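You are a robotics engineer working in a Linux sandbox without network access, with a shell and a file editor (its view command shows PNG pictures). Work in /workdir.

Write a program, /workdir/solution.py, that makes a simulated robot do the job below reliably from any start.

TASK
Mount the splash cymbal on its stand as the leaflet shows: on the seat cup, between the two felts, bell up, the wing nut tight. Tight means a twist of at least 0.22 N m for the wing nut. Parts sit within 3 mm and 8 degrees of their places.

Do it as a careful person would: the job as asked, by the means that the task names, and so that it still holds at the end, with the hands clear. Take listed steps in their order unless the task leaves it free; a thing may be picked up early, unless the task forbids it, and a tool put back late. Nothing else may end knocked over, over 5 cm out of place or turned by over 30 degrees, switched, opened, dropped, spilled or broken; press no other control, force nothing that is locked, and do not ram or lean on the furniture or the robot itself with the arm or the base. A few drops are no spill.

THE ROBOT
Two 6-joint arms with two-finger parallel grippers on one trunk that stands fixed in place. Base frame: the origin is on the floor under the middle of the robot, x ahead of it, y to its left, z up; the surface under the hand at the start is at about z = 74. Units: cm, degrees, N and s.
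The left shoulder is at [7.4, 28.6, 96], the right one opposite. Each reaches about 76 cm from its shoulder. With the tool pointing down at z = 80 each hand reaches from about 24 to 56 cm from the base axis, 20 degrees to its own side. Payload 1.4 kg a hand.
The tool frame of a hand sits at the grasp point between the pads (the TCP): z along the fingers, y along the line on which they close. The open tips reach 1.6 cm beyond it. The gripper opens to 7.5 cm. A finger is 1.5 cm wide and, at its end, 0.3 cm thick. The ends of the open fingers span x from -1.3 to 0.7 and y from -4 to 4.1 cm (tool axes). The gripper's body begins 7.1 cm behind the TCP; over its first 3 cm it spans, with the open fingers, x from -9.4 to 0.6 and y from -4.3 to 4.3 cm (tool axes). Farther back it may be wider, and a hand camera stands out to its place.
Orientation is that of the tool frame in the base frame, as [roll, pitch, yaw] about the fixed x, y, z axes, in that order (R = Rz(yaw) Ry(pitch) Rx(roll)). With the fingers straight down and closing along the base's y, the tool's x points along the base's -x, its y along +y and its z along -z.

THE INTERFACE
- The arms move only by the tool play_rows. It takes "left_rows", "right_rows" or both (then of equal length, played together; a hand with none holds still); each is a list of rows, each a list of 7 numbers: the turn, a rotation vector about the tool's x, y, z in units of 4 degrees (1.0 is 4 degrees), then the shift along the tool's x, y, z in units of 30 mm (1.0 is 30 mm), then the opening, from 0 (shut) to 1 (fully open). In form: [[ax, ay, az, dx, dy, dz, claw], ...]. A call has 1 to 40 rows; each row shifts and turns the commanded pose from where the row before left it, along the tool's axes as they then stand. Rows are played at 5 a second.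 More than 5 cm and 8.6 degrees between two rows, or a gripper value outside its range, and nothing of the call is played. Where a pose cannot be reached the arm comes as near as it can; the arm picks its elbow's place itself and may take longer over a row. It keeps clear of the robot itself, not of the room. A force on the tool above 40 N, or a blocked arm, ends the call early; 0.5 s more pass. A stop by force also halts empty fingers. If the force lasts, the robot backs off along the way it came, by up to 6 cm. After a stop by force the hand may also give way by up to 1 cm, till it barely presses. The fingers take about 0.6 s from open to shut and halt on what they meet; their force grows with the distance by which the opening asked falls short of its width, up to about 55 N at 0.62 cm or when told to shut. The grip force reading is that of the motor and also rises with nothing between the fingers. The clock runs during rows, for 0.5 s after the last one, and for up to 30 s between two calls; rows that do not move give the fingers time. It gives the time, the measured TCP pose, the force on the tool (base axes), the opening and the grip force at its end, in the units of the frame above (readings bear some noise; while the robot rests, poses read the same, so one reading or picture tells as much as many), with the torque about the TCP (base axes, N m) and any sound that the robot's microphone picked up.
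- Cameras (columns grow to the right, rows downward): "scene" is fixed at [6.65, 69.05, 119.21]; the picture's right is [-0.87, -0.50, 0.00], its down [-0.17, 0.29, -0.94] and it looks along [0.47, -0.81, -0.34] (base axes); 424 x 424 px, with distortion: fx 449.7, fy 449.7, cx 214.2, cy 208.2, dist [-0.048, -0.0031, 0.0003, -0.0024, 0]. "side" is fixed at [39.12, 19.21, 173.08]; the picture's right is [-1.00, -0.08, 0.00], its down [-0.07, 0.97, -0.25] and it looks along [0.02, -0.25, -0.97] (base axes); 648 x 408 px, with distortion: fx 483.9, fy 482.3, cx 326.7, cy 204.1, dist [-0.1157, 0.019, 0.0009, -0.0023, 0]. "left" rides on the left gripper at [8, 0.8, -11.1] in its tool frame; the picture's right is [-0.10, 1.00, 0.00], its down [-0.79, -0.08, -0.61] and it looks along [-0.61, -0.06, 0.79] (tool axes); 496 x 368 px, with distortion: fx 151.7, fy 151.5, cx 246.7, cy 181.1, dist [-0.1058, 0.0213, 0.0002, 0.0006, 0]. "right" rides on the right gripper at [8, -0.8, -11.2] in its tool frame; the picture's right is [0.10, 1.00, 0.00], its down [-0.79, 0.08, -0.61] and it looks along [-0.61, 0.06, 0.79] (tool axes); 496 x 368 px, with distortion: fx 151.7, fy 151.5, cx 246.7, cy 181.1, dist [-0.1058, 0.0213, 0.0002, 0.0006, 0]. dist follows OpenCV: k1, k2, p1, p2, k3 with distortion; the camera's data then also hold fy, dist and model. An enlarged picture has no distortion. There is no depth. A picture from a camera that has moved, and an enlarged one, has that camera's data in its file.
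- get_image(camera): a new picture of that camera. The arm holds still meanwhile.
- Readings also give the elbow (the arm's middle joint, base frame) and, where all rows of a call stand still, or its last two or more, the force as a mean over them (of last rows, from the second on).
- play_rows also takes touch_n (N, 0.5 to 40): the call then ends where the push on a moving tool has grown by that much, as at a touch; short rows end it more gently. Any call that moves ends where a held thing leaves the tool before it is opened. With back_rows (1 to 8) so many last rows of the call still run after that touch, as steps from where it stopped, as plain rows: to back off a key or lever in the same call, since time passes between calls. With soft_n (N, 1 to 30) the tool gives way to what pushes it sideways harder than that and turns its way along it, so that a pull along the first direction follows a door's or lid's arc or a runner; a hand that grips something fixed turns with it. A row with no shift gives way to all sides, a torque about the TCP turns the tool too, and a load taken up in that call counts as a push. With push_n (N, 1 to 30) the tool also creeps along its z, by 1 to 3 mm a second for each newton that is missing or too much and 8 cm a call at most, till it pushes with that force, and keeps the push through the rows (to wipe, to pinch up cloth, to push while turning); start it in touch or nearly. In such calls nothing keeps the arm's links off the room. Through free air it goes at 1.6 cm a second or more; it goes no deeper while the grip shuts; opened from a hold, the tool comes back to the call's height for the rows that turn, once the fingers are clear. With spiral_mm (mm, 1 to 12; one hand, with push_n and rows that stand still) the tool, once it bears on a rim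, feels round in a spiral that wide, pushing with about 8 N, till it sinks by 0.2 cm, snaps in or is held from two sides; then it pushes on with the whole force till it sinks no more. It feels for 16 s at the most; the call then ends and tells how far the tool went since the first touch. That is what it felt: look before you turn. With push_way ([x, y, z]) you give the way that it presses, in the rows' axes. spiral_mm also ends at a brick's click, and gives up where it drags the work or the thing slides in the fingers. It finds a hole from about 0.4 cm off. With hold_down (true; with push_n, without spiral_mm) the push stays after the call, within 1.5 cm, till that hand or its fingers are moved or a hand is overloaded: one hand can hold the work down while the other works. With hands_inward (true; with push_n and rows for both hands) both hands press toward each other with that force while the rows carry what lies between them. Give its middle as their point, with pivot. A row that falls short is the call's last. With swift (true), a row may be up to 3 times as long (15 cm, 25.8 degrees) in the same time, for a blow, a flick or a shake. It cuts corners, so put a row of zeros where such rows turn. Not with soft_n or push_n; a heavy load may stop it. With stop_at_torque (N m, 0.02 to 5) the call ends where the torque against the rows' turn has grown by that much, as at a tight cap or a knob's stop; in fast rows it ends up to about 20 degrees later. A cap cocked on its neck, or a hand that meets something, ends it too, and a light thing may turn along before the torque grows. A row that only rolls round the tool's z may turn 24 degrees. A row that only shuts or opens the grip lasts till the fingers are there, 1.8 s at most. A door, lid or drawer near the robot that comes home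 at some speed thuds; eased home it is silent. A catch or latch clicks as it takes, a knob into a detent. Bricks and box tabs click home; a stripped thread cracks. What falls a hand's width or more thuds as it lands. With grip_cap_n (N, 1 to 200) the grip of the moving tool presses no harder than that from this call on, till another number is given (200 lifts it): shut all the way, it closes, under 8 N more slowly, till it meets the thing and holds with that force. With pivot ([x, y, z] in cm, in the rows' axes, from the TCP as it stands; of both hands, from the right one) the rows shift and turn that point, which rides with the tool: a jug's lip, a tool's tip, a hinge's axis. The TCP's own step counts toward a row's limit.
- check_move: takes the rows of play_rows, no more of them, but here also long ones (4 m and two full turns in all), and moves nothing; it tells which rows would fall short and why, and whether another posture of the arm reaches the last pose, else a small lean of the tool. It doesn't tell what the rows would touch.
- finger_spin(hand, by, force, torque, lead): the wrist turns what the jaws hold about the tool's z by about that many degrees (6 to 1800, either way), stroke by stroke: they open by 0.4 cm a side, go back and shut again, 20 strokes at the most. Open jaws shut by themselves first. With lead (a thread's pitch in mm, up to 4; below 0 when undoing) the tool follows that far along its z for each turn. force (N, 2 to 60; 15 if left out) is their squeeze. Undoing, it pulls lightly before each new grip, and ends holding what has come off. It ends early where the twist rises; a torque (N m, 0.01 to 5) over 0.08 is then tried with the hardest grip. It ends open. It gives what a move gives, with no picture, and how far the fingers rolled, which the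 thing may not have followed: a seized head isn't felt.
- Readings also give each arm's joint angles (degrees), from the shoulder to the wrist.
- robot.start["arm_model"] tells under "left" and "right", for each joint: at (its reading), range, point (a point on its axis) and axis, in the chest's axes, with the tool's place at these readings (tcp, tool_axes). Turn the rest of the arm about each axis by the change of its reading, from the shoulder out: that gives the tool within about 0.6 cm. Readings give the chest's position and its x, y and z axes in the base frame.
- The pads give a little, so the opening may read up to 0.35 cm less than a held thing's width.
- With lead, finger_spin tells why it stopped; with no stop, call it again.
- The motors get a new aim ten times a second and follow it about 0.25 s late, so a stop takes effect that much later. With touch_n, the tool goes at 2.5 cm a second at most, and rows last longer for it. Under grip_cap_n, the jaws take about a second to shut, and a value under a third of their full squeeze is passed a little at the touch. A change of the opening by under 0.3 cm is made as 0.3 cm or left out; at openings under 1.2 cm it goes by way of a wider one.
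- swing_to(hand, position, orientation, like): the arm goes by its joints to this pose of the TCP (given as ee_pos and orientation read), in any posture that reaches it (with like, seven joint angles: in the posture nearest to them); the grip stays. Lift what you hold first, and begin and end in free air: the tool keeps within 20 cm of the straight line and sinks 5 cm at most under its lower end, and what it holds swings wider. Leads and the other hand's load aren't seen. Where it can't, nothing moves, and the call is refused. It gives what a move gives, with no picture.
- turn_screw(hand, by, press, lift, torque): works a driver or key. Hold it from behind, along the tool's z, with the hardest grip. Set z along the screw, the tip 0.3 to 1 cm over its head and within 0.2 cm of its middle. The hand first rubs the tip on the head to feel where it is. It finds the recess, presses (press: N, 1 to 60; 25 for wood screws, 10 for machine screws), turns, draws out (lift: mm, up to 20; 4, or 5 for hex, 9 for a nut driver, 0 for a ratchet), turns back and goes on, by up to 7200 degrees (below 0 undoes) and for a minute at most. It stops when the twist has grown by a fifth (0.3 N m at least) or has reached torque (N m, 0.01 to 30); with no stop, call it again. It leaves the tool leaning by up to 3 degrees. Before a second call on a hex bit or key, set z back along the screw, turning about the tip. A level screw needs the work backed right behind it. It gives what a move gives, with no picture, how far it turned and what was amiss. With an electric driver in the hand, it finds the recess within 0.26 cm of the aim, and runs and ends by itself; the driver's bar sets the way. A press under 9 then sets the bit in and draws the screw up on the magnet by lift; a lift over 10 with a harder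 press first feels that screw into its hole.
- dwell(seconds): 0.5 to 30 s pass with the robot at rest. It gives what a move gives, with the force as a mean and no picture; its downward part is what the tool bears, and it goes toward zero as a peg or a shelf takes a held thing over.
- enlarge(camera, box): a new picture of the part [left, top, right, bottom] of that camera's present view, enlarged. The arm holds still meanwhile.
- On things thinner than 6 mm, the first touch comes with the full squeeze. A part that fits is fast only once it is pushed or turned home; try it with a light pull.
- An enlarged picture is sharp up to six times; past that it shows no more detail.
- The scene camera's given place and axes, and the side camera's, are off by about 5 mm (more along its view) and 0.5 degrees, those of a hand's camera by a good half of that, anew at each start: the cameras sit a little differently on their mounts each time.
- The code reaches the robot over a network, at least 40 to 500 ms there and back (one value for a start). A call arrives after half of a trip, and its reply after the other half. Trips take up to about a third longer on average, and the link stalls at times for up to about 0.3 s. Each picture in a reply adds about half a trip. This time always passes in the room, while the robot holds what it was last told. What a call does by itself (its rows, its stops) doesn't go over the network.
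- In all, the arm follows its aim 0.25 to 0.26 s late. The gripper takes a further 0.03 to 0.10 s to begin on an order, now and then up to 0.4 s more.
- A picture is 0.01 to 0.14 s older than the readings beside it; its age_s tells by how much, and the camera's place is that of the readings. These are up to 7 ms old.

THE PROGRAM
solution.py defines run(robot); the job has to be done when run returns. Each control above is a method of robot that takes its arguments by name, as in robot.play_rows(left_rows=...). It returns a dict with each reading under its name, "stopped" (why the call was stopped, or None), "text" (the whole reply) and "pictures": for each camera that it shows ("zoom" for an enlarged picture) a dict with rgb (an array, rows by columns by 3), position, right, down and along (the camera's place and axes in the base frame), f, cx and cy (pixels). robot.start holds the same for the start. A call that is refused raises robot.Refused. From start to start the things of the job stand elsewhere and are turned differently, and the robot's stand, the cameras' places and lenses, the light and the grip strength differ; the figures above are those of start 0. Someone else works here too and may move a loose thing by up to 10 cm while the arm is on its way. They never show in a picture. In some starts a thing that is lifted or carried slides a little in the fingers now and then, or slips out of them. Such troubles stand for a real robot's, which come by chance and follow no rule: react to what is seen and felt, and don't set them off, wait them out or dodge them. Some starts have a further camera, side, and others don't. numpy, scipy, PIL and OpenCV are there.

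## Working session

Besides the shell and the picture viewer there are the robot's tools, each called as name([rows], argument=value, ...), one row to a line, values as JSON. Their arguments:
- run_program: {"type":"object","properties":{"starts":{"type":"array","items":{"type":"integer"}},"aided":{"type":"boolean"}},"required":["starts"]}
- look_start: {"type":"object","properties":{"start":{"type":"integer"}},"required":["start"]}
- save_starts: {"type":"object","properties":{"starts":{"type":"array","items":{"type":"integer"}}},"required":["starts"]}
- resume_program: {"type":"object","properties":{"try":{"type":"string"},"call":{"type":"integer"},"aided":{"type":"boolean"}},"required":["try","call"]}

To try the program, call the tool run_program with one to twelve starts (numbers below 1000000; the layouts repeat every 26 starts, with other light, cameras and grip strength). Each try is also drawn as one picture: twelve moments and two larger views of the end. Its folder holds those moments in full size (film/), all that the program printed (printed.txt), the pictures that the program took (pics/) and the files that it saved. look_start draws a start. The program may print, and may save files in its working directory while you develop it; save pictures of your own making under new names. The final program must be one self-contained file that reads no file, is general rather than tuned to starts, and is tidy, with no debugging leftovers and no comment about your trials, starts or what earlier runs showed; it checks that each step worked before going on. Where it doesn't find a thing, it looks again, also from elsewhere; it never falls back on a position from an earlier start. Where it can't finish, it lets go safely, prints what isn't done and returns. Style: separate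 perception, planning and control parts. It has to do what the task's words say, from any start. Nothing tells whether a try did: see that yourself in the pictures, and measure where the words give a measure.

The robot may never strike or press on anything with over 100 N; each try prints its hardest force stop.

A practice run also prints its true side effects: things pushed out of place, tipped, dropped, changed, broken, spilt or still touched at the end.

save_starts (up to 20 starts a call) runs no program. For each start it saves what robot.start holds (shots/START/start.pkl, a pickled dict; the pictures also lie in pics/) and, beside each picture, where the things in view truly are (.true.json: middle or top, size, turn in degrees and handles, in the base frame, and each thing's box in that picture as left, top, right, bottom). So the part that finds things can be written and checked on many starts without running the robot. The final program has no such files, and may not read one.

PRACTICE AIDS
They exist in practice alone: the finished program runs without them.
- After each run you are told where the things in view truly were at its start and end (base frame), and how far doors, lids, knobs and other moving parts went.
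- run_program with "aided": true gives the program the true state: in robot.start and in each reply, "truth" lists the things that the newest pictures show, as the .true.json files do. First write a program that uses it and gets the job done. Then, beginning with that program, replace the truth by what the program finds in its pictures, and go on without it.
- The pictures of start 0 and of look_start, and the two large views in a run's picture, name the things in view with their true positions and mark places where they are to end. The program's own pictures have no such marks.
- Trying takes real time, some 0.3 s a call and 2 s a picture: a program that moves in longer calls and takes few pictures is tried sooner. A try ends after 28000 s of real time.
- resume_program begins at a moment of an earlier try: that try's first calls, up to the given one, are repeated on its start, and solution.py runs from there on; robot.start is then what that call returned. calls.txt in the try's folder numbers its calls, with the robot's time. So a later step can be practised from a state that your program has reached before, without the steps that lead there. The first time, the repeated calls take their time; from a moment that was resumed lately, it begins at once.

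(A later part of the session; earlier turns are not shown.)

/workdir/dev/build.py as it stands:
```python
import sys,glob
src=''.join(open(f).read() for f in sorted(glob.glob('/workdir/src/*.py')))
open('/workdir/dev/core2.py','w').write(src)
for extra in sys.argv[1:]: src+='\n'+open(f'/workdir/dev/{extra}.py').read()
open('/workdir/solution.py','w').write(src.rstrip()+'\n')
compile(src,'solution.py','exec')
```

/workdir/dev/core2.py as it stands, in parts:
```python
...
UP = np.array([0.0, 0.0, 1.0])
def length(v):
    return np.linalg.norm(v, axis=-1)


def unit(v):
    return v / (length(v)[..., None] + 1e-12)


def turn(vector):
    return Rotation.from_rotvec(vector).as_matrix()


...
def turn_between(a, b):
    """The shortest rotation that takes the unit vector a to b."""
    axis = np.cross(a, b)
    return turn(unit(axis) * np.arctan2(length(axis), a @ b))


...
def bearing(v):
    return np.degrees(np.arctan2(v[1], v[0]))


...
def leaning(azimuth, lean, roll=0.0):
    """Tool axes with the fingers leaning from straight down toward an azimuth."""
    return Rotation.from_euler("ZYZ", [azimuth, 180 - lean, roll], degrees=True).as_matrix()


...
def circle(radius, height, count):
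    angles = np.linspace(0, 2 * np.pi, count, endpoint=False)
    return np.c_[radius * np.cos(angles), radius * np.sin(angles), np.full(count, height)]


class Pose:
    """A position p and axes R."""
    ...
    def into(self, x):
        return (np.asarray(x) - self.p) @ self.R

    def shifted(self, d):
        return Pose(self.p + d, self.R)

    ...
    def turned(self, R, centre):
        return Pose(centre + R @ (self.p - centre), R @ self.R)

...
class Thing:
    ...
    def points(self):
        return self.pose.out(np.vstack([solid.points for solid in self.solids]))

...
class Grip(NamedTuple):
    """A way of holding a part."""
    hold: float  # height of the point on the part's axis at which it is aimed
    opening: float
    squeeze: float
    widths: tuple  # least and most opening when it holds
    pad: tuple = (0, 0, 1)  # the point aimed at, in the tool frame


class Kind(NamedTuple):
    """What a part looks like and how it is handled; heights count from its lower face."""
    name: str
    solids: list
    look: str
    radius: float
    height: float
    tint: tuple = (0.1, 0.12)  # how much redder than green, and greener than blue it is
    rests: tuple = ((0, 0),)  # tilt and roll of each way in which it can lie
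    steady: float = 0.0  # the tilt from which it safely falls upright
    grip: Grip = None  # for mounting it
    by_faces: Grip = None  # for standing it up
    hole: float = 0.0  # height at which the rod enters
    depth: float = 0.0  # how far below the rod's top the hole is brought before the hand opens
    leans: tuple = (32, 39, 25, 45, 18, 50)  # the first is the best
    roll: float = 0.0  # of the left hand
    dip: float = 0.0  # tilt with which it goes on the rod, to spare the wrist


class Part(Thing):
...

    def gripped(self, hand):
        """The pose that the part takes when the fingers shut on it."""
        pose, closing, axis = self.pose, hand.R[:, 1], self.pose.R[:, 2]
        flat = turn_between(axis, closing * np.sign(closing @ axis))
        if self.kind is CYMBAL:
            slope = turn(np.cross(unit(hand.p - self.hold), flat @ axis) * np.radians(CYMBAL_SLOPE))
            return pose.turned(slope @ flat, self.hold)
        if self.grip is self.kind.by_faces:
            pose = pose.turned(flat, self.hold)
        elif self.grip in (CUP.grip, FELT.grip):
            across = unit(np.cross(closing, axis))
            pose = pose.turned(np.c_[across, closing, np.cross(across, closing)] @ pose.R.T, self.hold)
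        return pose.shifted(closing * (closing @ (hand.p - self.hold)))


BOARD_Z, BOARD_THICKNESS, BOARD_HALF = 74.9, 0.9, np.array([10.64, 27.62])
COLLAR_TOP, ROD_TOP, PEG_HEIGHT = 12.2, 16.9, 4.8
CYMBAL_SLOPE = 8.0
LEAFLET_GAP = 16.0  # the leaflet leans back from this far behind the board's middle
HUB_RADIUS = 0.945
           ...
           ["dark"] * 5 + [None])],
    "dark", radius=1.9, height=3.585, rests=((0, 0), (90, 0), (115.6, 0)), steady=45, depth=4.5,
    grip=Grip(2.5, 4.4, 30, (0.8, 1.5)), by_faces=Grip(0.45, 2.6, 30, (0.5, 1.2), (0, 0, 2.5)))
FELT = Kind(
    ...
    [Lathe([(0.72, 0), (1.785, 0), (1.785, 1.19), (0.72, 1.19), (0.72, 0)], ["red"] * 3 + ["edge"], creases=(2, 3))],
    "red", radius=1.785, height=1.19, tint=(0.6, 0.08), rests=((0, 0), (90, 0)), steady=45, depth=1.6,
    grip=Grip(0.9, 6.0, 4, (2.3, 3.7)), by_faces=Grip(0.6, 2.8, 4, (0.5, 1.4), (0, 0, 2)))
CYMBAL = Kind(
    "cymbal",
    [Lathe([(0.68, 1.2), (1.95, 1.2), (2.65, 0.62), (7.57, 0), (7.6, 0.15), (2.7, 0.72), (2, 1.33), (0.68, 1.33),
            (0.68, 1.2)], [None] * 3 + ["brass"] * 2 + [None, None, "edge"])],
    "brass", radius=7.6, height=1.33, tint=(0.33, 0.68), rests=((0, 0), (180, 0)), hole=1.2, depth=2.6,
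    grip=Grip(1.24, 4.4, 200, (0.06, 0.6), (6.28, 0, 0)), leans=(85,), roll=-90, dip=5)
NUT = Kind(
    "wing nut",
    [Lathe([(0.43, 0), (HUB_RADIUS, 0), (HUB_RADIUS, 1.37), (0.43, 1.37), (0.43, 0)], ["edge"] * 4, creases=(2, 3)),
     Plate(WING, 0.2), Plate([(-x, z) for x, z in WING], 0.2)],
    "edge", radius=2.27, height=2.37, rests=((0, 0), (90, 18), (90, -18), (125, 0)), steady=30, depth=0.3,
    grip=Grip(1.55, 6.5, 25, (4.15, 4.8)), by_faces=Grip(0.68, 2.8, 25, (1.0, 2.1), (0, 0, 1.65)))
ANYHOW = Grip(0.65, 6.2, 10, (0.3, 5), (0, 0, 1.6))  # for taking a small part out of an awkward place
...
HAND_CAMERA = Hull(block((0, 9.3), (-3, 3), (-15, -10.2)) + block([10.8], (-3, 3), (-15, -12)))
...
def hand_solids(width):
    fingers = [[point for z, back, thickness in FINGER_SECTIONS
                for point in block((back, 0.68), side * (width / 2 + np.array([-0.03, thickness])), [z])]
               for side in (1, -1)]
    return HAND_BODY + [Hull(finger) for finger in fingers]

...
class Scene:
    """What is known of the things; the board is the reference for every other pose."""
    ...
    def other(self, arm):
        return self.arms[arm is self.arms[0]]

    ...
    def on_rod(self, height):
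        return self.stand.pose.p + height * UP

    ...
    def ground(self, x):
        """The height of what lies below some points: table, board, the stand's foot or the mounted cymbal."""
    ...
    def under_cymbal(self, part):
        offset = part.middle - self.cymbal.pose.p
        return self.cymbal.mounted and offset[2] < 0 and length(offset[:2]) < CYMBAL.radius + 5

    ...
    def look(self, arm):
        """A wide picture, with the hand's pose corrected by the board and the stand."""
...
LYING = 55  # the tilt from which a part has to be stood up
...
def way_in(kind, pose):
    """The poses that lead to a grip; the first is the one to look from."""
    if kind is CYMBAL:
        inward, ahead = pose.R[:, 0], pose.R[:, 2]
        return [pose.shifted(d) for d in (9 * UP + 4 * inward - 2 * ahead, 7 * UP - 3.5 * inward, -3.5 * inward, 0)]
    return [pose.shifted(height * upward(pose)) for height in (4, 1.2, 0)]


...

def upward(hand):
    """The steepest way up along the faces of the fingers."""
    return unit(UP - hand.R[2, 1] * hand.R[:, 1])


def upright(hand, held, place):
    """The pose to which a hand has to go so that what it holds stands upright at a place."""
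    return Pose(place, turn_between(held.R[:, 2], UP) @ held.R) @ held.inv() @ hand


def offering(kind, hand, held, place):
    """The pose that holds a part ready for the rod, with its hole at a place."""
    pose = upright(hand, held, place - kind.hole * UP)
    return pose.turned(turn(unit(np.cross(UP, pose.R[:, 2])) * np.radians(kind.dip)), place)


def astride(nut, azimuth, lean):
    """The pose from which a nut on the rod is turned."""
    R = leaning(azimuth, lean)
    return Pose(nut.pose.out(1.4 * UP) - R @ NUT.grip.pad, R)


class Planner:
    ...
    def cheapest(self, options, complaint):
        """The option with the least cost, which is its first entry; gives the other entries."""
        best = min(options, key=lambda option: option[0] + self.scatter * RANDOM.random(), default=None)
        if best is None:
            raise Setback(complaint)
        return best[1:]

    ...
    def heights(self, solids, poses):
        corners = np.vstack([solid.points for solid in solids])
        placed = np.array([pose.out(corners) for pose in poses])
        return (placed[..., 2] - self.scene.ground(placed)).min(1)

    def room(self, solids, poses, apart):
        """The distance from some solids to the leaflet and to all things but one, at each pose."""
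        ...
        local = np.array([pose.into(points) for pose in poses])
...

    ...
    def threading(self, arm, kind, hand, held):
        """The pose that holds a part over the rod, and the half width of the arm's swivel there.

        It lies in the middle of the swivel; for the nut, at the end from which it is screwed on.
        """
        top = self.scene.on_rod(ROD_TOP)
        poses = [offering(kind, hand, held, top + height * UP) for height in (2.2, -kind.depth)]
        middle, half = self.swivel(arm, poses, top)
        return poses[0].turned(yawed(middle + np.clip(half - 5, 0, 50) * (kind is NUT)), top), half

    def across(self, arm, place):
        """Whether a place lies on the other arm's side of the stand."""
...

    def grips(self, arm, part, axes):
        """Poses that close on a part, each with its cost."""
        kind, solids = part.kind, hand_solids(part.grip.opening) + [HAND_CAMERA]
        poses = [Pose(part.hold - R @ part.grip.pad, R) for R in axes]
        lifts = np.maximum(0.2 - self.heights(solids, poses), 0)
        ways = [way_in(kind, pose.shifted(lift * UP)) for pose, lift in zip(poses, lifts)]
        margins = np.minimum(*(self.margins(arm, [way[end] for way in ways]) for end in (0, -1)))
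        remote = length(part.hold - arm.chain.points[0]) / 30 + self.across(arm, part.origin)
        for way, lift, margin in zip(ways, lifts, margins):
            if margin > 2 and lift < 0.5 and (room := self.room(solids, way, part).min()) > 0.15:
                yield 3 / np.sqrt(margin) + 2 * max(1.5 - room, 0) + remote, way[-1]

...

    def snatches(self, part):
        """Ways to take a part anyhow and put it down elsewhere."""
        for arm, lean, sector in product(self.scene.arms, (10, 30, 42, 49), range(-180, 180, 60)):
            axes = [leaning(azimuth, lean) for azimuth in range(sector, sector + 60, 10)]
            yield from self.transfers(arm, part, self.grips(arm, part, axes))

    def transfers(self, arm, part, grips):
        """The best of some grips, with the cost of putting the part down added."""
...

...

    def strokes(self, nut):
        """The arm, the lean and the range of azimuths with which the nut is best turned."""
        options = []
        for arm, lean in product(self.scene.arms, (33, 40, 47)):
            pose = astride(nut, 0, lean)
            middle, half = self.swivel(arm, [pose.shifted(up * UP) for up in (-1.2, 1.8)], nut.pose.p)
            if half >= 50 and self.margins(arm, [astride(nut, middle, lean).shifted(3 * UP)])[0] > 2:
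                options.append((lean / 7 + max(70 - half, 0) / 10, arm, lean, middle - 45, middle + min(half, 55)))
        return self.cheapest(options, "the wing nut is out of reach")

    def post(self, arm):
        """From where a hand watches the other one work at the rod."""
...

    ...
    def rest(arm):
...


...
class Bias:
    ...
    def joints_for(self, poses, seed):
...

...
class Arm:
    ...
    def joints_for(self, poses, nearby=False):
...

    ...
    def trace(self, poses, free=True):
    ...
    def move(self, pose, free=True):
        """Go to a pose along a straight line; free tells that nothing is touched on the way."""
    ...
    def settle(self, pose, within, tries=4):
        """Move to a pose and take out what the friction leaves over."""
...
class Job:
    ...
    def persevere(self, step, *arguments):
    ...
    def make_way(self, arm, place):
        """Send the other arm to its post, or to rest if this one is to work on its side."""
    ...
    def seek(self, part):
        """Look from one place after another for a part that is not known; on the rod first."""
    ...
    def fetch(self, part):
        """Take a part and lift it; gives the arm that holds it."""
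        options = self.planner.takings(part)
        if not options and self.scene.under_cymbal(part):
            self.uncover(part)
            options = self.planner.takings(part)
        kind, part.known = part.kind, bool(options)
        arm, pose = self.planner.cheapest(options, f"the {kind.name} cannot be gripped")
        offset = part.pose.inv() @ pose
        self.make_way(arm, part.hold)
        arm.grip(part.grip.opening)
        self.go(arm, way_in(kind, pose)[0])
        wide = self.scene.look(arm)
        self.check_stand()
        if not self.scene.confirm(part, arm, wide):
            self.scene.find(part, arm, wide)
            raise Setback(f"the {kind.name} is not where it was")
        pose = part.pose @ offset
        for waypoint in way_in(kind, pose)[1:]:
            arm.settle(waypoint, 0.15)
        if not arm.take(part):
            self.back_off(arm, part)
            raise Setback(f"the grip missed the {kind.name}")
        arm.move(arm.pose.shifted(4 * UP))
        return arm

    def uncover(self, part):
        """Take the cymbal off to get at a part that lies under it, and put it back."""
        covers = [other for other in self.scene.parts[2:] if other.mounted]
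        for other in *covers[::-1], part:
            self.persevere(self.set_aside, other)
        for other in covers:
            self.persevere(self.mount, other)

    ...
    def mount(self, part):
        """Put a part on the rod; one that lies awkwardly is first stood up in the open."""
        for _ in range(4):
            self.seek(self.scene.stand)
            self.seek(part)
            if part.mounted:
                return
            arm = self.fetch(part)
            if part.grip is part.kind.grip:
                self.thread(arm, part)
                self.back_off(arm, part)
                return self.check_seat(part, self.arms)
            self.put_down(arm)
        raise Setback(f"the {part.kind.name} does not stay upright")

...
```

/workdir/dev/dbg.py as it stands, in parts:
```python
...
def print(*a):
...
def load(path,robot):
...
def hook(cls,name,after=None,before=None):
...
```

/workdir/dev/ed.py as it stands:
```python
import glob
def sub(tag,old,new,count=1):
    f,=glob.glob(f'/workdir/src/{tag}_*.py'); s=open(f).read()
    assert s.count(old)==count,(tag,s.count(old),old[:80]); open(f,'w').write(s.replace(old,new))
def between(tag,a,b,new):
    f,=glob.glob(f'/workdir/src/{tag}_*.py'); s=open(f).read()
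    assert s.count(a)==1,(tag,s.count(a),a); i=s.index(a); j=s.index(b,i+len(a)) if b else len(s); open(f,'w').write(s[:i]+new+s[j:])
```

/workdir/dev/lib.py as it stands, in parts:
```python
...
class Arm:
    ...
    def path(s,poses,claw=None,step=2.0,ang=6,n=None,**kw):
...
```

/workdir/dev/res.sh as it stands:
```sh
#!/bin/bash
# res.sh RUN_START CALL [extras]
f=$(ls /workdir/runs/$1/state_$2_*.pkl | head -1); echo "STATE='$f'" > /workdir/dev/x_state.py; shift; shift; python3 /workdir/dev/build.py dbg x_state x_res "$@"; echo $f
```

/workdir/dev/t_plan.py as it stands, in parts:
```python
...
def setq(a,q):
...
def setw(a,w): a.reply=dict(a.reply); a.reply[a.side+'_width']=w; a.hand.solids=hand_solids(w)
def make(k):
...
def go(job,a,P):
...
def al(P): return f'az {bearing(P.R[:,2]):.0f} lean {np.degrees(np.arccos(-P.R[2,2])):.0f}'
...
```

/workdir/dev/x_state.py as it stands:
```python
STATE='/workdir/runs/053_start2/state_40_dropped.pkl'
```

```bash
cd /workdir; grep -n "\.depth\|\.dip\|way_in\|way_out\|offering(\|threading(\|self.grips(" src/*.py | cut -c1-170; grep -n "\.depth\|\.dip\|way_in\|way_out\|offering(\|threading(\|\.grips(" dev/dbg.py dev/t_plan.py dev/x_drop.py dev/x_cdrop.py | cut -c1-200
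```

```text
src/e_planning.py:79:def way_in(kind, pose):
src/e_planning.py:87:def way_out(kind, pose):
src/e_planning.py:103:def offering(kind, hand, held, place):
src/e_planning.py:106:    return pose.turned(turn(unit(np.cross(UP, pose.R[:, 2])) * np.radians(kind.dip)), place)
src/e_planning.py:214:    def threading(self, arm, kind, hand, held):
src/e_planning.py:220:        poses = [offering(kind, hand, held, top + height * UP) for height in (2.2, -kind.depth)]
src/e_planning.py:233:        ways = [way_in(kind, pose.shifted(lift * UP)) for pose, lift in zip(poses, lifts)]
src/e_planning.py:258:            for cost, pose in sorted(self.grips(arm, part, axes), key=lambda grip: grip[0])[:2 * len(frames) - 1]:
src/e_planning.py:259:                over_rod, half = self.threading(arm, kind, pose, part.gripped(pose))
src/e_planning.py:271:            grips = [(cost + length(pose.R[:, 2] - down), pose) for cost, pose in self.grips(arm, part, axes)]
src/e_planning.py:278:            yield from self.transfers(arm, part, self.grips(arm, part, axes))
src/e_planning.py:304:            yield from ((0, offering(CYMBAL, hand, held, spot).turned(yawed(yaw), spot)) for yaw in range(0, 360, 5))
src/g_job.py:128:        self.go(arm, way_in(kind, pose)[0])
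src/g_job.py:135:        for waypoint in way_in(kind, pose)[1:]:
src/g_job.py:161:        for waypoint in way_out(part.kind, arm.pose):
src/g_job.py:211:        return offering(arm.load.kind, arm.pose, arm.load.pose, self.scene.on_rod(ROD_TOP + height))
src/g_job.py:225:        self.go(arm, self.planner.threading(arm, part.kind, arm.pose, part.pose)[0])
src/g_job.py:229:            self.go(arm, self.planner.threading(arm, part.kind, arm.pose, part.pose)[0])
src/g_job.py:241:            if length(self.measure(arm)[:2]) < tolerance and arm.load.pose.tilt() < 3 + arm.load.kind.dip:
src/g_job.py:247:        depth = arm.load.kind.depth
src/g_job.py:294:        middle, half = self.planner.swivel(arm, [arm.pose, *way_out(NUT, arm.pose)], arm.load.pose.p)
dev/t_plan.py:32:        t=time.time(); a,P=pl.cheapest(pl.takings(p),'none'); t=time.time()-t; o=sc.other(a); s=go(job,o,pl.rest(o) if pl.across(a,p.hold) else pl.post(o)); setw(a,p.grip.opening); s+
dev/t_plan.py:33:        m=pl.margins(a,[P])[0]; room=pl.room(hand_solids(p.grip.opening)+[HAND_CAMERA],way_in(p.kind,P),p).min()
dev/t_plan.py:35:        H,half=pl.threading(a,p.kind,a.pose,p.pose); s+=go(job,a,H); s+=go(job,o,pl.post(o)); s+=f' gap {pl.arm_room(a,hand_solids(a.width)+[HAND_CAMERA,Hull(a.pose.into(p.points()))]
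dev/t_plan.py:37:        setq(a,a.joints_for([job.holding(a,-p.kind.depth)])[0][0]); a.unload(); p.pose=Pose(sc.on_rod(p.seat),p.pose.R); p.mounted=True; setw(a,p.grip.opening); setq(a,a.joints_for([w
dev/x_drop.py:9:        LEFT[i]-=1; rg=DR[0]; r=rg.uniform(*globals().get('RANGE',(0.3,8))); H=self.planner.threading(arm,part.kind,arm.pose,part.pose)[0]
```

```bash
cd /workdir; python3 - <<'EOF'
import sys; sys.path.insert(0,'dev')
from ed import *
sub('b','''    pad: tuple = (0, 0, 1)  # the point aimed at, in the tool frame
''','''    pad: tuple = (0, 0, 1)  # the point aimed at, in the tool frame
    depth: float = 0.0  # how far below the rod's top it brings the hole; none if it does not serve for mounting
    dip: float = 0.0  # tilt with which the part goes on the rod, to spare the wrist
''')
sub('b','''    grip: Grip = None  # for mounting it
    by_faces: Grip = None  # for standing it up
    hole: float = 0.0  # height at which the rod enters
    depth: float = 0.0  # how far below the rod's top the hole is brought before the hand opens
''','''    grip: Grip = None  # for taking it where it stands
    by_faces: Grip = None  # for taking it where it has fallen over
    hole: float = 0.0  # height at which the rod enters
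''')
sub('b','''    dip: float = 0.0  # tilt with which it goes on the rod, to spare the wrist
''','')
sub('b','''    def gripped(self, hand):''','''    def outward(self, x):
        """The direction from the part's axis to a point."""
        return self.pose.R @ unit(self.pose.into(x) * [1, 1, 0])

    def gripped(self, hand):''')
between('b','''        if self.kind is CYMBAL:
            slope''','''        elif self.grip in''','''        if self.kind is CYMBAL:
            slope = turn(flat @ np.cross(self.outward(hand.p), axis) * np.radians(CYMBAL_SLOPE))
            pose = pose.turned(slope @ flat, pose.p + CYMBAL.radius * self.outward(hand.p))
        elif self.grip is self.kind.by_faces:
            pose = pose.turned(flat, self.hold)
''')
sub('b','return pose.shifted(closing * (closing @ (hand.p - self.hold)))','return pose.shifted(closing * (closing @ (hand.p - pose.out(UP * self.grip.hold))))')
sub('b','''steady=45, depth=4.5,
    grip=Grip(2.5, 4.4, 30, (0.8, 1.5)),''','''steady=45,
    grip=Grip(2.5, 4.4, 30, (0.8, 1.5), depth=4.5),''')
sub('b','''steady=45, depth=1.6,
    grip=Grip(0.9, 6.0, 4, (2.3, 3.7)),''','''steady=45,
    grip=Grip(0.9, 6.0, 4, (2.3, 3.7), depth=1.6),''')
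sub('b','''hole=1.2, depth=2.6,
    grip=Grip(1.24, 4.4, 200, (0.06, 0.6), (6.28, 0, 0)), leans=(85,), roll=-90, dip=5)''','''hole=1.2, leans=(85,), roll=-90,
    grip=Grip(1.24, 4.4, 200, (0.06, 0.6), (6.28, 0, 0), depth=2.6, dip=5),
    by_faces=Grip(1.24, 4.4, 200, (0.06, 1.4), (0, 0, 7.6), depth=2.0, dip=15))''')
sub('b','''steady=30, depth=0.3,
    grip=Grip(1.55, 6.5, 25, (4.15, 4.8)),''','''steady=30,
    grip=Grip(1.55, 6.5, 25, (4.15, 4.8), depth=0.3),''')
between('e','def way_in','def upward','''def way_in(part, pose):
    """The poses that lead to a grip; the first is the one to look from."""
    if part.kind is CYMBAL:
        out, ahead = part.outward(pose.p), pose.R[:, 2]
        return [pose.shifted(d) for d in (9 * UP - 4 * out - 2 * ahead, 7 * UP + 3.5 * out, 3.5 * out, 0)]
    return [pose.shifted(height * upward(pose)) for height in (4, 1.2, 0)]


def way_out(part, pose):
    if part.kind is CYMBAL:
        return [pose.shifted(up * UP + 3.5 * part.outward(pose.p)) for up in (0, 3)]
    return [pose.shifted(0.8 * upward(pose) - 2.2 * pose.R[:, 2])]


''')
between('e','def offering','def astride','''def offering(part, hand, held, place):
    """The pose that holds a part ready for the rod, with its hole at a place."""
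    pose = upright(hand, held, place - part.kind.hole * UP)
    return pose.turned(turn(unit(np.cross(UP, pose.R[:, 2])) * np.radians(part.grip.dip)), place)


def aimed(part, axes):
    """The poses with some given axes that aim at a part."""
    return [Pose(part.hold - R @ part.grip.pad, R) for R in axes]


''')
sub('e','def threading(self, arm, kind, hand, held)','def threading(self, arm, part, hand, held)')
sub('e','offering(kind, hand, held, top + height * UP) for height in (2.2, -kind.depth)','offering(part, hand, held, top + height * UP) for height in (2.2, -part.grip.depth)')
sub('e','np.clip(half - 5, 0, 50) * (kind is NUT)','np.clip(half - 5, 0, 50) * (part.kind is NUT)')
between('e','    def grips(self','    def snatches','''    def grips(self, arm, part, poses):
        """Those poses in which an arm can close on a part, raised clear of the ground and each with its cost."""
        solids = hand_solids(part.grip.opening) + [HAND_CAMERA]
        lifts = np.maximum(0.2 - self.heights(solids, poses), 0)
        ways = [way_in(part, pose.shifted(lift * UP)) for pose, lift in zip(poses, lifts)]
        margins = np.minimum(*(self.margins(arm, [way[end] for way in ways]) for end in (0, -1)))
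        remote = length(part.hold - arm.chain.points[0]) / 30 + self.across(arm, part.origin)
        for way, lift, margin in zip(ways, lifts, margins):
            if margin > 2 and lift < 0.5 and (room := self.room(solids, way, part).min()) > 0.15:
                yield 3 / np.sqrt(margin) + 2 * max(1.5 - room, 0) + remote + lift, way[-1]

    def takings(self, part):
        """Ways to take a part with the most useful grip that it allows where it lies; notes that grip."""
        kind, tilt = part.kind, part.pose.tilt()
        for part.grip, plan, suitable in ((kind.grip, self.grasps, tilt < LYING),
                                          (kind.by_faces, self.scoops, kind is CYMBAL),
                                          (kind.by_faces, self.rightings, kind is not CYMBAL and tilt > 30),
                                          (ANYHOW, self.snatches, kind is not CYMBAL)):
            if suitable and (options := list(plan(part))):
                return options
        part.grip = kind.grip
        return []

    def grasps(self, part):
        """Ways to take a part that stands or leans to the rod: cost, arm and pose."""
        kind, tilt = part.kind, turn_between(UP, part.pose.R[:, 2])
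        azimuths = bearing(tilt.T @ part.pose.R[:, 0]) + np.array([-90, 90]) if kind is NUT else range(-180, 180, 10)
        frames = [np.eye(3)] if part.pose.tilt() < 6 else [tilt] if kind is CYMBAL else [tilt, np.eye(3)]
        for arm, lean, frame in product(self.scene.arms, kind.leans, frames):
            axes = [frame @ leaning(azimuth, lean, kind.roll * arm.sign) for azimuth in azimuths]
            yield from self.deliveries(arm, part, self.grips(arm, part, aimed(part, axes)), 2 * len(frames) - 1)

    def scoops(self, part):
        """Ways to slip a finger under the rim of a fallen cymbal, where it stands off the ground."""
        rims = part.pose.out(circle(CYMBAL.radius, 0.07, 24))
        for arm, roll in product(self.scene.arms, (-90, 90)):
            poses = []
            for rim, skew, lean in product(rims, (-35, 0, 35), (70, 60, 45, 25)):
                R = leaning(bearing(part.pose.p - rim) + skew, lean, roll)
                poses.append(Pose(rim + R @ [0, np.sign(R[2, 1]) * part.grip.opening / 2, 0], R))
            grips = [(cost + 10 * (1 + pose.R[:, 2] @ part.outward(pose.p)), pose)
                     for cost, pose in self.grips(arm, part, poses)]
            yield from self.deliveries(arm, part, grips, 3)

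    def deliveries(self, arm, part, grips, count):
        """The best few of some grips, with the cost of bringing the part to the rod added."""
        for cost, pose in sorted(grips, key=lambda grip: grip[0])[:count]:
            over_rod, half = self.threading(arm, part, pose, part.gripped(pose))
            narrow = max((60 if part.kind is NUT else 25) - half, 0) / 10
            if half >= 0:
                yield cost + narrow + abs(180 - over_rod.tilt() - part.kind.leans[0]) / 15, arm, pose

    def rightings(self, part):
        """Ways to take a lying part by its faces and stand it up."""
        _, flank, axis = part.pose.R.T
        down = -flank * np.sign(flank[2]) if part.kind is NUT else unit(axis * axis[2] - UP)
        leans = np.radians(range(-20, 21, 10) if part.kind is NUT else range(-50, 51, 10))
        for arm, closing in product(self.scene.arms, (axis, -axis)):
            poses = aimed(part, [turn(axis * lean) @ np.c_[np.cross(closing, down), closing, down] for lean in leans])
            grips = [(cost + length(pose.R[:, 2] - down), pose) for cost, pose in self.grips(arm, part, poses)]
            yield from self.transfers(arm, part, grips)

''')
sub('e','self.transfers(arm, part, self.grips(arm, part, axes))','self.transfers(arm, part, self.grips(arm, part, aimed(part, axes)))')
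sub('e','offering(CYMBAL, hand, held, spot)','offering(part, hand, held, spot)')
sub('g','way_in(kind, pose)','way_in(part, pose)',2)
sub('g','way_out(part.kind, arm.pose)','way_out(part, arm.pose)')
sub('g','offering(arm.load.kind,','offering(arm.load,')
sub('g','threading(arm, part.kind,','threading(arm, part,',2)
sub('g','arm.load.kind.dip','arm.load.grip.dip')
sub('g','arm.load.kind.depth','arm.load.grip.depth')
sub('g','way_out(NUT, arm.pose)','way_out(arm.load, arm.pose)')
sub('g','if part.grip is part.kind.grip:','if part.grip.depth:')
sub('g','''        arm.move(arm.pose.shifted(4 * UP))
        return arm''','''        arm.move(arm.pose.shifted((4 + max(BOARD_Z - part.points()[:, 2].min(), 0)) * UP))
        return arm''')
EOF
sed -i 's/way_in(p.kind,/way_in(p,/g; s/threading(a,p.kind,/threading(a,p,/; s/p.kind.depth/p.grip.depth/; s/way_out(p.kind,/way_out(p,/g' dev/t_plan.py; sed -i 's/threading(arm,part.kind,/threading(arm,part,/' dev/x_drop.py; python3 dev/build.py; cat dev/t_plan.py
```

```text
import sys,json,glob,pickle,time; sys.path.insert(0,'/workdir/dev')
from core2 import *
np.set_printoptions(precision=1,suppress=True,linewidth=170)
class Rb: pass
def setq(a,q):
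    a.q=q; a.bias.advance(q); a.place_hand(a.bias.true_poses(q)[0])
def setw(a,w): a.reply=dict(a.reply); a.reply[a.side+'_width']=w; a.hand.solids=hand_solids(w)
def make(k):
    r=Rb(); r.start=pickle.load(open(f'/workdir/shots/{k}/start.pkl','rb')); job=Job(r); sc=job.scene
    T={}
    for f in glob.glob(f'/workdir/shots/{k}/pics/*.true.json'):
        d=json.load(open(f)); d=d['things'] if isinstance(d,dict) else d
        for t in d:
            if not any(np.allclose(t['centre'],u['centre'],atol=.3) for u in T.setdefault(t['name'],[])): T[t['name']].append(t)
    S=np.array([*T['cymbal stand'][0]['centre'][:2],BOARD_Z]); sc.board.pose=Pose(S); sc.stand.pose=Pose(S); sc.stand.known=True
    fe=sorted(T['cymbal felt'],key=lambda t:length(np.array(t['centre'][:2])-S[:2]))
    for p,t in zip(sc.parts,[T['seat cup'][0],fe[0],T['splash cymbal'][0],fe[1],T['wing nut'][0]]):
        p.pose=Pose([*t['centre'][:2],BOARD_Z+(PEG_HEIGHT if p.kind is CYMBAL else 0)],yawed(t['yaw'])); p.known=True; p.origin=p.pose.p
    sc.note(sc.cymbal)
    for a in job.arms: setq(a,a.joints_for([Pose([30,18*a.sign,99],leaning(-10*a.sign,18))])[0][0])
    return job
def go(job,a,P):
    t=time.time(); r=job.planner.route(a,P); c=job.planner.crowding(a,np.array([a.q,*r])) if r else 0
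    if r: setq(a,r[-1])
    return f'[{len(r)} c{c:.1f} {time.time()-t:.1f}s]'
def al(P): return f'az {bearing(P.R[:,2]):.0f} lean {np.degrees(np.arccos(-P.R[2,2])):.0f}'
if __name__=='__main__':
  for k in map(int,sys.argv[1:]):
    job=make(k); sc=job.scene; pl=job.planner; print('start',k,sc.stand.pose.p,[pl.margins(a,[pl.post(a),pl.rest(a)]) for a in job.arms],len(list(pl.viewpoints(sc.stand))))
    for p in sc.parts:
      try:
        t=time.time(); a,P=pl.cheapest(pl.takings(p),'none'); t=time.time()-t; o=sc.other(a); s=go(job,o,pl.rest(o) if pl.across(a,p.hold) else pl.post(o)); setw(a,p.grip.opening); s+=go(job,a,way_in(p,P)[0])
        m=pl.margins(a,[P])[0]; room=pl.room(hand_solids(p.grip.opening)+[HAND_CAMERA],way_in(p,P),p).min()
        setq(a,a.joints_for([P])[0][0]); a.load=p; p.pose=p.gripped(a.pose); setw(a,sum(p.grip.widths)/2); setq(a,a.joints_for([P.shifted(5*UP)])[0][0])
        H,half=pl.threading(a,p,a.pose,p.pose); s+=go(job,a,H); s+=go(job,o,pl.post(o)); s+=f' gap {pl.arm_room(a,hand_solids(a.width)+[HAND_CAMERA,Hull(a.pose.into(p.points()))],a.q[None])[0]:.1f}'
        print(f'   {p.kind.name:9s}',a.side,al(P),f'm {m:.0f} room {room:.1f} {t:.1f}s ->',al(H),half,s)
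        setq(a,a.joints_for([job.holding(a,-p.grip.depth)])[0][0]); a.unload(); p.pose=Pose(sc.on_rod(p.seat),p.pose.R); p.mounted=True; setw(a,p.grip.opening); setq(a,a.joints_for([way_in(p,a.pose)[0]])[0][0])
      except Setback as e: print('   FAIL',p.kind.name,e); a.load=None
    p.pose=Pose(sc.on_rod(16.6)); a,*r=pl.strokes(p); print('   strokes',a.side,r,go(job,sc.other(a),pl.rest(sc.other(a))),go(job,a,astride(p,r[1]+45,r[0]).shifted(2.5*UP)))
```

```bash
cd /workdir; python3 dev/t_plan.py 0 5 11 2>&1 | cut -c1-150; cat > dev/t_scoop2.py <<'EOF'
import sys; sys.path.insert(0,'/workdir/dev')
from t_plan import *
for k in map(int,sys.argv[1:]):
  for dx,dy,flip in (8.9,16.5,0),(-8.9,16.5,0),(-7,11.8,0),(7.5,11.5,0),(0,28,0),(-6,10.5,1),(-12,8,1),(8,12,1),(-14,-5,1):
    job=make(k); sc=job.scene; pl=job.planner; S=sc.stand.pose.p
    for p in sc.parts[:2]: p.pose=Pose(sc.on_rod(p.seat)); p.mounted=True
    c=sc.cymbal; g=sc.ground(np.array([S[0]+dx,S[1]+dy,BOARD_Z])); c.pose=Pose([S[0]+dx,S[1]+dy,g+1.33*flip],turn(np.array([np.pi*flip,0,0]))); c.origin=c.middle
    t=time.time(); o=pl.takings(c); t=time.time()-t
    if not o: print(k,S[:2],dx,dy,flip,'NONE'); continue
    a,P=pl.cheapest(o,''); H,half=pl.threading(a,c,P,c.gripped(P))
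    s=''
    try:
        ot=sc.other(a); s=go(job,ot,pl.rest(ot) if pl.across(a,c.hold) else pl.post(ot)); setw(a,4.4); s+=go(job,a,way_in(c,P)[0]); setq(a,a.joints_for([P])[0][0]); a.load=c; c.pose=c.gripped(a.pose); setw(a,.2)
        up=4+max(BOARD_Z-c.points()[:,2].min(),0); q,sh=a.joints_for([P.shifted(up*UP)]); setq(a,q[0]); s+=f' up {up:.1f} sh {sh[0]:.2f}'; s+=go(job,a,H)
    except Setback as e: s+=str(e)
    print(k,S[:2],dx,dy,flip,len(o),f'{min(x[0] for x in o):.1f}',a.side,al(P),P.p-c.pose.p*0,f'{t:.1f}s ->',al(H),half,s)
EOF
python3 dev/t_scoop2.py 2 5 0
```

```text
start 0 [45.  -3.  74.9] [array([26.8, 22.4]), array([25.3, 22.4])] 6
   seat cup  right az 20 lean 32 m 36 room 2.5 1.4s -> az 35 lean 32 70.0 [1 c0.0 0.1s][2 c0.0 0.2s][2 c0.0 0.1s][0 c0.0 0.0s] gap 7.0
   felt      right az 20 lean 32 m 28 room 1.5 1.2s -> az 35 lean 32 75.0 [0 c0.0 0.0s][3 c0.0 0.2s][2 c0.0 0.1s][0 c0.0 0.0s] gap 7.0
   cymbal    left az -60 lean 85 m 14 room 4.0 0.2s -> az -73 lean 85 32.5 [1 c0.0 0.1s][1 c0.0 0.1s][3 c0.0 0.2s][0 c0.0 0.0s] gap 5.8
   felt      right az 10 lean 32 m 32 room 4.9 1.1s -> az 35 lean 32 75.0 [2 c0.0 0.1s][1 c0.0 0.0s][2 c0.0 0.1s][0 c0.0 0.0s] gap 7.0
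   wing nut  right az 25 lean 32 m 36 room 5.3 0.6s -> az 83 lean 32 72.5 [0 c0.0 0.0s][3 c0.0 0.1s][2 c0.0 0.1s][0 c0.0 0.0s] gap 7.8
   strokes right [33, np.float64(-10.0), np.float64(90.0)] [1 c0.0 0.1s] [2 c0.0 0.1s]
start 5 [40.   7.  74.9] [array([27.5, 22.4]), array([30.9, 22.4])] 6
   seat cup  right az 40 lean 32 m 36 room 3.8 1.4s -> az 48 lean 32 62.5 [1 c0.0 0.1s][2 c0.0 0.1s][2 c0.0 0.1s][0 c0.0 0.0s] gap 5.6
   felt      right az 30 lean 32 m 29 room 2.2 1.4s -> az 48 lean 32 67.5 [0 c0.0 0.0s][3 c0.0 0.1s][2 c0.0 0.1s][0 c0.0 0.0s] gap 5.6
   cymbal    left az -50 lean 85 m 10 room 4.1 0.1s -> az -78 lean 85 22.5 [1 c0.0 0.1s][1 c0.0 0.1s][3 c0.0 0.3s][0 c0.0 0.0s] gap 5.9
   felt      right az 30 lean 32 m 34 room 4.4 1.6s -> az 47 lean 32 67.5 [1 c0.0 0.1s][1 c0.0 0.1s][2 c0.0 0.1s][0 c0.0 0.0s] gap 5.6
   wing nut  right az 25 lean 32 m 32 room 5.2 0.8s -> az 97 lean 32 62.5 [0 c0.0 0.0s][3 c0.0 0.1s][2 c0.0 0.1s][0 c0.0 0.0s] gap 8.6
   strokes left [33, np.float64(-77.5), np.float64(22.5)] [1 c0.0 0.1s] [2 c0.0 0.1s]
start 11 [50.  -8.  74.9] [array([22.9, 22.4]), array([18.7, 22.4])] 6
   seat cup  right az 20 lean 32 m 34 room 3.8 1.4s -> az 25 lean 32 65.0 [1 c0.0 0.1s][1 c0.0 0.1s][2 c0.0 0.1s][0 c0.0 0.0s] gap 8.4
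   felt      right az 10 lean 32 m 25 room 2.5 1.1s -> az 28 lean 32 67.5 [0 c0.0 0.0s][3 c0.0 0.2s][2 c0.0 0.1s][0 c0.0 0.1s] gap 8.1
   cymbal    left az -60 lean 85 m 20 room 4.0 0.2s -> az -35 lean 85 55.0 [1 c0.0 0.1s][1 c0.0 0.1s][3 c0.0 0.3s][0 c0.0 0.0s] gap 5.3
   felt      right az 0 lean 32 m 27 room 4.9 1.1s -> az 27 lean 32 67.5 [2 c0.0 0.1s][1 c0.0 0.1s][2 c0.0 0.1s][0 c0.0 0.0s] gap 8.1
   wing nut  right az 25 lean 32 m 34 room 5.1 0.7s -> az 78 lean 32 67.5 [0 c0.0 0.0s][3 c0.0 0.2s][2 c0.0 0.1s][0 c0.0 0.1s] gap 7.7
   strokes right [33, np.float64(-20.0), np.float64(80.0)] [1 c0.0 0.1s] [2 c0.0 0.1s]
2 [50.  2.] 8.9 16.5 0 NONE
2 [50.  2.] -8.9 16.5 0 12 2.8 left az -60 lean 70 [37.7 24.4 77.1] 1.6s -> az -68 lean 83 27.5 [1 c0.0 0.1s][2 c0.0 0.2s] up 9.1 sh 0.00[2 c0.0 0.3s]
2 [50.  2.] -7 11.8 0 12 3.7 left az 30 lean 70 [37.1 10.4 77.1] 1.6s -> az 12 lean 83 17.5 [1 c0.0 0.1s][2 c0.0 0.2s] up 9.1 sh 0.00[2 c0.1 1.4s]
2 [50.  2.] 7.5 11.5 0 NONE
2 [50.  2.] 0 28 0 8 3.0 left az -30 lean 70 [44.1 33.4 77.1] 1.3s -> az -68 lean 83 27.5 [1 c0.0 0.1s][2 c0.0 0.2s] up 9.1 sh 0.00[3 c0.0 0.3s]
2 [50.  2.] -6 10.5 1 12 2.9 left az 30 lean 70 [38.1  9.1 78.2] 1.6s -> az -65 lean 83 30.0 [1 c0.0 0.1s][2 c0.1 0.1s] up 4.0 sh 0.00the left arm has no clear way
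2 [50.  2.] -12 8 1 12 3.6 left az -75 lean 70 [36.2 16.6 77.4] 1.4s -> az 12 lean 83 17.5 [1 c0.0 0.1s][2 c0.0 0.1s] up 4.7 sh 0.00the left arm has no clear way
2 [50.  2.] 8 12 1 9 3.6 left az -15 lean 70 [51.4 15.8 78.2] 1.2s -> az -65 lean 83 30.0 [1 c0.0 0.1s][2 c0.0 0.2s] up 4.0 sh 0.00[3 c0.0 2.6s]
2 [50.  2.] -14 -5 1 12 2.8 right az 75 lean 70 [34.2 -9.6 77.4] 1.2s -> az 30 lean 83 55.0 [1 c0.0 0.0s][2 c0.0 0.2s] up 4.7 sh 0.00[3 c0.1 3.0s]
5 [40.  7.] 8.9 16.5 0 NONE
5 [40.  7.] -8.9 16.5 0 2 6.4 left az -95 lean 70 [27.2 29.3 77.1] 0.9s -> az -77 lean 81 17.5 [1 c0.0 0.1s][1 c0.0 0.1s] up 8.4 sh 0.00[2 c0.7 0.8s]
5 [40.  7.] -7 11.8 0 NONE
5 [40.  7.] 7.5 11.5 0 NONE
5 [40.  7.] 0 28 0 3 3.8 left az -30 lean 70 [34.1 38.4 77.1] 1.1s -> az -75 lean 83 15.0 [1 c0.0 0.1s][1 c0.0 0.1s] up 9.1 sh 0.00[2 c0.0 0.3s]
5 [40.  7.] -6 10.5 1 9 5.1 left az -75 lean 70 [32.2 24.1 78.2] 1.3s -> az -75 lean 83 0.0 [1 c0.0 0.1s][2 c0.0 0.2s] up 4.0 sh 0.00[3 c0.9 1.3s]
5 [40.  7.] -12 8 1 6 5.0 left az -90 lean 70 [28.  21.8 77.4] 1.1s -> az -75 lean 83 0.0 [1 c0.0 0.1s][1 c0.1 0.1s] up 4.7 sh 0.00[3 c1.6 1.1s]
5 [40.  7.] 8 12 1 6 5.3 left az -15 lean 60 [41.7 20.7 78.1] 1.2s -> az -75 lean 83 15.0 [1 c0.0 0.1s][2 c0.0 0.3s] up 6.5 sh 0.00[3 c0.3 3.6s]
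5 [40.  7.] -14 -5 1 6 8.3 right az 125 lean 45 [25.1 -4.3 77.2] 1.3s -> az 77 lean 81 17.5 [1 c0.0 0.1s][1 c0.0 0.1s] up 10.2 sh 0.00[3 c0.0 2.0s]
0 [45. -3.] 8.9 16.5 0 NONE
0 [45. -3.] -8.9 16.5 0 7 2.8 left az -60 lean 70 [32.7 19.4 77.1] 1.4s -> az -75 lean 83 25.0 [1 c0.0 0.1s][2 c0.0 0.3s] up 9.1 sh 0.00[2 c0.0 0.2s]
0 [45. -3.] -7 11.8 0 6 5.3 left az -80 lean 70 [32.8 13.4 77.4] 1.3s -> az -72 lean 81 32.5 [1 c0.0 0.1s][2 c0.0 0.3s] up 8.2 sh 0.00[3 c0.0 0.5s]
0 [45. -3.] 7.5 11.5 0 NONE
0 [45. -3.] 0 28 0 7 2.9 left az -45 lean 70 [40.2 29.8 77.1] 1.3s -> az -75 lean 83 25.0 [1 c0.0 0.1s][2 c0.0 0.2s] up 9.1 sh 0.00[3 c0.0 0.3s]
0 [45. -3.] -6 10.5 1 12 3.5 left az 30 lean 60 [33.4  4.2 78.1] 1.4s -> az -75 lean 83 25.0 [1 c0.0 0.1s][2 c0.0 0.1s] up 6.5 sh 0.00the left arm has no clear way
0 [45. -3.] -12 8 1 7 4.3 left az -75 lean 70 [31.2 11.6 77.4] 1.2s -> az -75 lean 83 10.0 [1 c0.0 0.1s][2 c0.0 0.3s] up 4.7 sh 0.00[3 c0.6 6.0s]
0 [45. -3.] 8 12 1 10 3.6 left az -15 lean 70 [46.4 10.8 78.2] 1.4s -> az -75 lean 83 25.0 [1 c0.0 0.1s][2 c0.0 0.2s] up 4.0 sh 0.00[3 c0.0 4.3s]
0 [45. -3.] -14 -5 1 7 4.9 left az -90 lean 70 [31.  -1.2 77.3] 1.1s -> az -75 lean 83 25.0 [1 c0.0 0.1s][2 c0.0 0.4s] up 4.7 sh 0.00[2 c1.1 4.0s]
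```

```bash
cd /workdir; python3 - <<'EOF'
import sys; sys.path.insert(0,'dev')
from ed import *
sub('e','''    def strokes(self, nut):''','''    def dragging(self, part):
        """The arm and the poses that slide a fallen cymbal by its bell, past the peg, to the board's end."""
        x, y, z = self.scene.board.pose.into(part.pose.p)
        goal = self.scene.board.pose.out([np.copysign(max(abs(x), 9.5), x), np.copysign(BOARD_HALF[1] - 2, y), z])
        options = []
        for arm, azimuth, lean in product(self.scene.arms, (-25, 0, 25), (10, 25, 40)):
            R = leaning(azimuth, lean)
            poses = [Pose(place + 0.7 * UP - R @ [0.5, 0, 1.6], R) for place in np.linspace(part.pose.p, goal, 16)]
            margin = self.margins(arm, [poses[0].shifted(4 * UP), *poses]).min()
            if margin > 2 and self.room(hand_solids(BELL_WIDTH) + [HAND_CAMERA], poses, part).min() > 0.15:
                options.append((3 / np.sqrt(margin) + (abs(azimuth) + lean) / 50, arm, poses))
        return self.cheapest(options, "the cymbal is out of reach")

    def strokes(self, nut):''')
sub('b','CYMBAL_SLOPE = 8.0\n','CYMBAL_SLOPE, BELL_WIDTH = 8.0, 5.8\n')
sub('g','''        options = self.planner.takings(part)
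        if not options and self.scene.under_cymbal(part):
            self.uncover(part)
            options = self.planner.takings(part)
''','''        options = self.planner.takings(part)
        if not options and (part.kind is CYMBAL or self.scene.under_cymbal(part)):
            (self.drag if part.kind is CYMBAL else self.uncover)(part)
            options = self.planner.takings(part)
''')
sub('g','''    def uncover(self, part):''','''    def drag(self, part):
        """Slide a cymbal that lies flat to where its rim juts out."""
        if part.pose.tilt() > 15:
            return
        arm, poses = self.planner.dragging(part)
        self.make_way(arm, part.hold)
        arm.grip(BELL_WIDTH)
        self.go(arm, poses[0].shifted(4 * UP))
        self.scene.look(arm)
        arm.settle(poses[0].shifted(1.2 * UP), 0.15)
        arm.trace([pose.shifted(-0.8 * UP) for pose in poses[:1] * 2 + poses], free=False)
        arm.move(poses[-1].shifted(4 * UP), free=False)
        part.known = False
        self.seek(part)

    def uncover(self, part):''')
EOF
python3 dev/build.py; sed -i 's/for dx,dy,flip in .*/for dx,dy,flip in (9.5,25.6,0),(-9.5,25.6,0),(8.9,16.5,0),(7.5,11.5,0),(-7,11.8,0):/; s/if not o: print(k,S\[:2\],dx,dy,flip,.NONE.); continue/if not o:\n        try: a,Ps=pl.dragging(c); print(k,S[:2],dx,dy,"drag",a.side,al(Ps[0]))\n        except Setback as e: print(k,S[:2],dx,dy,e)\n        continue/' dev/t_scoop2.py; python3 dev/t_scoop2.py 2 5 0 11 4
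```

```text
2 [50.  2.] 9.5 25.6 0 6 3.2 left az -30 lean 70 [53.6 31.  77.1] 1.1s -> az -68 lean 83 27.5 [1 c0.0 0.1s][1 c0.0 0.1s] up 9.1 sh 0.00[3 c0.0 0.2s]
2 [50.  2.] -9.5 25.6 0 11 2.8 left az -45 lean 70 [35.7 32.4 77.1] 1.4s -> az -68 lean 83 27.5 [1 c0.0 0.1s][1 c0.0 0.1s] up 9.1 sh 0.00[3 c0.0 0.5s]
2 [50.  2.] 8.9 16.5 drag left az 0 lean 25
2 [50.  2.] 7.5 11.5 drag left az 0 lean 25
2 [50.  2.] -7 11.8 0 12 3.7 left az 30 lean 70 [37.1 10.4 77.1] 1.4s -> az 12 lean 83 17.5 [1 c0.0 0.1s][2 c0.0 0.2s] up 9.1 sh 0.00[2 c0.1 1.7s]
5 [40.  7.] 9.5 25.6 0 6 3.9 left az -30 lean 70 [43.6 36.  77.1] 1.0s -> az -75 lean 83 15.0 [1 c0.0 0.0s][1 c0.0 0.1s] up 9.1 sh 0.00[3 c0.0 0.2s]
5 [40.  7.] -9.5 25.6 0 6 5.8 left az -70 lean 70 [32.7 39.2 77.1] 1.1s -> az -71 lean 81 20.0 [1 c0.0 0.1s][1 c0.0 0.1s] up 8.4 sh 0.00[2 c0.8 1.2s]
5 [40.  7.] 8.9 16.5 drag left az 0 lean 10
5 [40.  7.] 7.5 11.5 drag left az 0 lean 10
5 [40.  7.] -7 11.8 drag left az 0 lean 10
0 [45. -3.] 9.5 25.6 0 6 3.1 left az -45 lean 70 [49.7 27.4 77.1] 1.1s -> az -75 lean 83 25.0 [1 c0.0 0.0s][1 c0.0 0.1s] up 9.1 sh 0.00[3 c0.0 0.3s]
0 [45. -3.] -9.5 25.6 0 8 2.6 left az -75 lean 70 [33.7 29.2 77.1] 1.2s -> az -75 lean 83 25.0 [1 c0.0 0.1s][1 c0.0 0.1s] up 9.1 sh 0.00[3 c0.0 1.1s]
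0 [45. -3.] 8.9 16.5 drag left az 0 lean 25
0 [45. -3.] 7.5 11.5 drag left az 0 lean 25
0 [45. -3.] -7 11.8 0 6 5.3 left az -80 lean 70 [32.8 13.4 77.4] 1.1s -> az -72 lean 81 32.5 [1 c0.0 0.1s][2 c0.0 0.3s] up 8.2 sh 0.00[3 c0.0 0.6s]
11 [50. -8.] 9.5 25.6 0 7 3.3 left az -45 lean 70 [54.7 22.4 77.1] 1.1s -> az -45 lean 83 55.0 [1 c0.0 0.1s][1 c0.0 0.1s] up 9.1 sh 0.00[3 c0.0 0.3s]
11 [50. -8.] -9.5 25.6 0 12 2.8 left az -60 lean 70 [37.1 23.5 77.1] 1.5s -> az -45 lean 83 55.0 [1 c0.0 0.1s][2 c0.0 0.2s] up 9.1 sh 0.00[3 c0.0 0.9s]
11 [50. -8.] 8.9 16.5 drag left az 0 lean 40
11 [50. -8.] 7.5 11.5 drag left az 0 lean 40
11 [50. -8.] -7 11.8 0 11 4.0 left az 15 lean 60 [36.7  2.1 77.2] 1.4s -> az -50 lean 83 40.0 [1 c0.0 0.1s][1 c0.0 0.1s] up 11.3 sh 0.00[3 c0.1 2.9s]
4 [45.  7.] 9.5 25.6 0 6 3.6 left az -30 lean 70 [48.6 36.  77.1] 1.1s -> az -70 lean 83 20.0 [1 c0.0 0.1s][1 c0.0 0.1s] up 9.1 sh 0.00[3 c0.0 0.3s]
4 [45.  7.] -9.5 25.6 0 9 3.1 left az -60 lean 70 [32.1 38.5 77.1] 1.3s -> az -70 lean 83 20.0 [1 c0.0 0.1s][1 c0.0 0.1s] up 9.1 sh 0.00[2 c0.0 1.0s]
4 [45.  7.] 8.9 16.5 drag left az 0 lean 10
4 [45.  7.] 7.5 11.5 drag left az 0 lean 10
4 [45.  7.] -7 11.8 0 8 5.4 left az -65 lean 70 [31.7 21.9 77.4] 1.3s -> az -72 lean 81 22.5 [1 c0.0 0.1s][2 c0.0 0.2s] up 8.2 sh 0.00[2 c0.0 1.5s]
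```

```bash
cd /workdir; cat > dev/x_rec.py <<'EOF'
def _do(self): self.persevere(self.mount,self.scene.cymbal)
Job.do=_do
STACK_SEAT=11.0
_fs=Scene.find_on_rod
def _f(s,part,arms):
    if part.kind is CYMBAL and not s.parts[0].mounted: part.seat=COLLAR_TOP-1.2
    return _fs(s,part,arms)
Scene.find_on_rod=_f
hook(Job,'drag',lambda r,c,j,p:print('> dragged',p.middle,tru(p)))
hook(Job,'fetch',lambda a,c,j,p:print('> fetched',a.side,al(a.pose),'scoop' if p.grip is p.kind.by_faces else 'grip','w',a.width,p.middle,f't{p.pose.tilt():.0f}',tru(p)))
EOF
bash dev/res.sh 053_start2 40 x_rec
```

```text
/workdir/runs/053_start2/state_40_dropped.pkl
```

resume_program(try="053_start2", call=40, aided=true)

```text
start 2: the program ran to its end; ended at 238 s after 95 calls; force stops 0; side effects: none; picture: runs/055_start2/film.png
truly, at the start (base frame, cm): seat cup middle [45.5, -10.5, 76.7], turned -90.0 degrees; cymbal felt middle [55.3, -8.7, 75.5], turned 7.0 degrees; splash cymbal middle [50.0, 20.0, 80.4], turned -90.0 degrees; cymbal felt middle [52.5, -18.6, 75.5], turned 59.0 degrees; wing nut middle [45.0, -19.0, 76.1], turned -65.0 degrees; cymbal stand middle [50.0, 2.0, 83.3], turned -90.0 degrees; grey parts board middle [50.0, 2.0, 77.8], turned -90.0 degrees
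truly, at the end (base frame, cm): seat cup middle [45.5, -10.5, 76.7], turned -90.0 degrees; cymbal felt middle [55.3, -8.7, 75.5], turned 7.0 degrees; splash cymbal middle [50.1, 1.8, 86.6], turned -63.0 degrees; cymbal felt middle [52.5, -18.6, 75.5], turned 59.0 degrees; wing nut middle [45.0, -19.0, 76.1], turned -65.0 degrees; address label middle [46.3, 69.0, 81.5], turned -90.0 degrees
> dragged [60.12 26.3  75.54] | truth [59.8, 26.0, 75.4] y-53.0 t4
> fetched left az-58 l69 scoop w 0.17 [60.38 25.98 79.93] t29 | truth [60.4, 25.6, 79.9] y-51.0 t28
> ['the seat cup is not mounted', 'the felt is not mounted', 'the felt is not mounted', 'the wing nut is not mounted', 'the wing nut is not tight']
```

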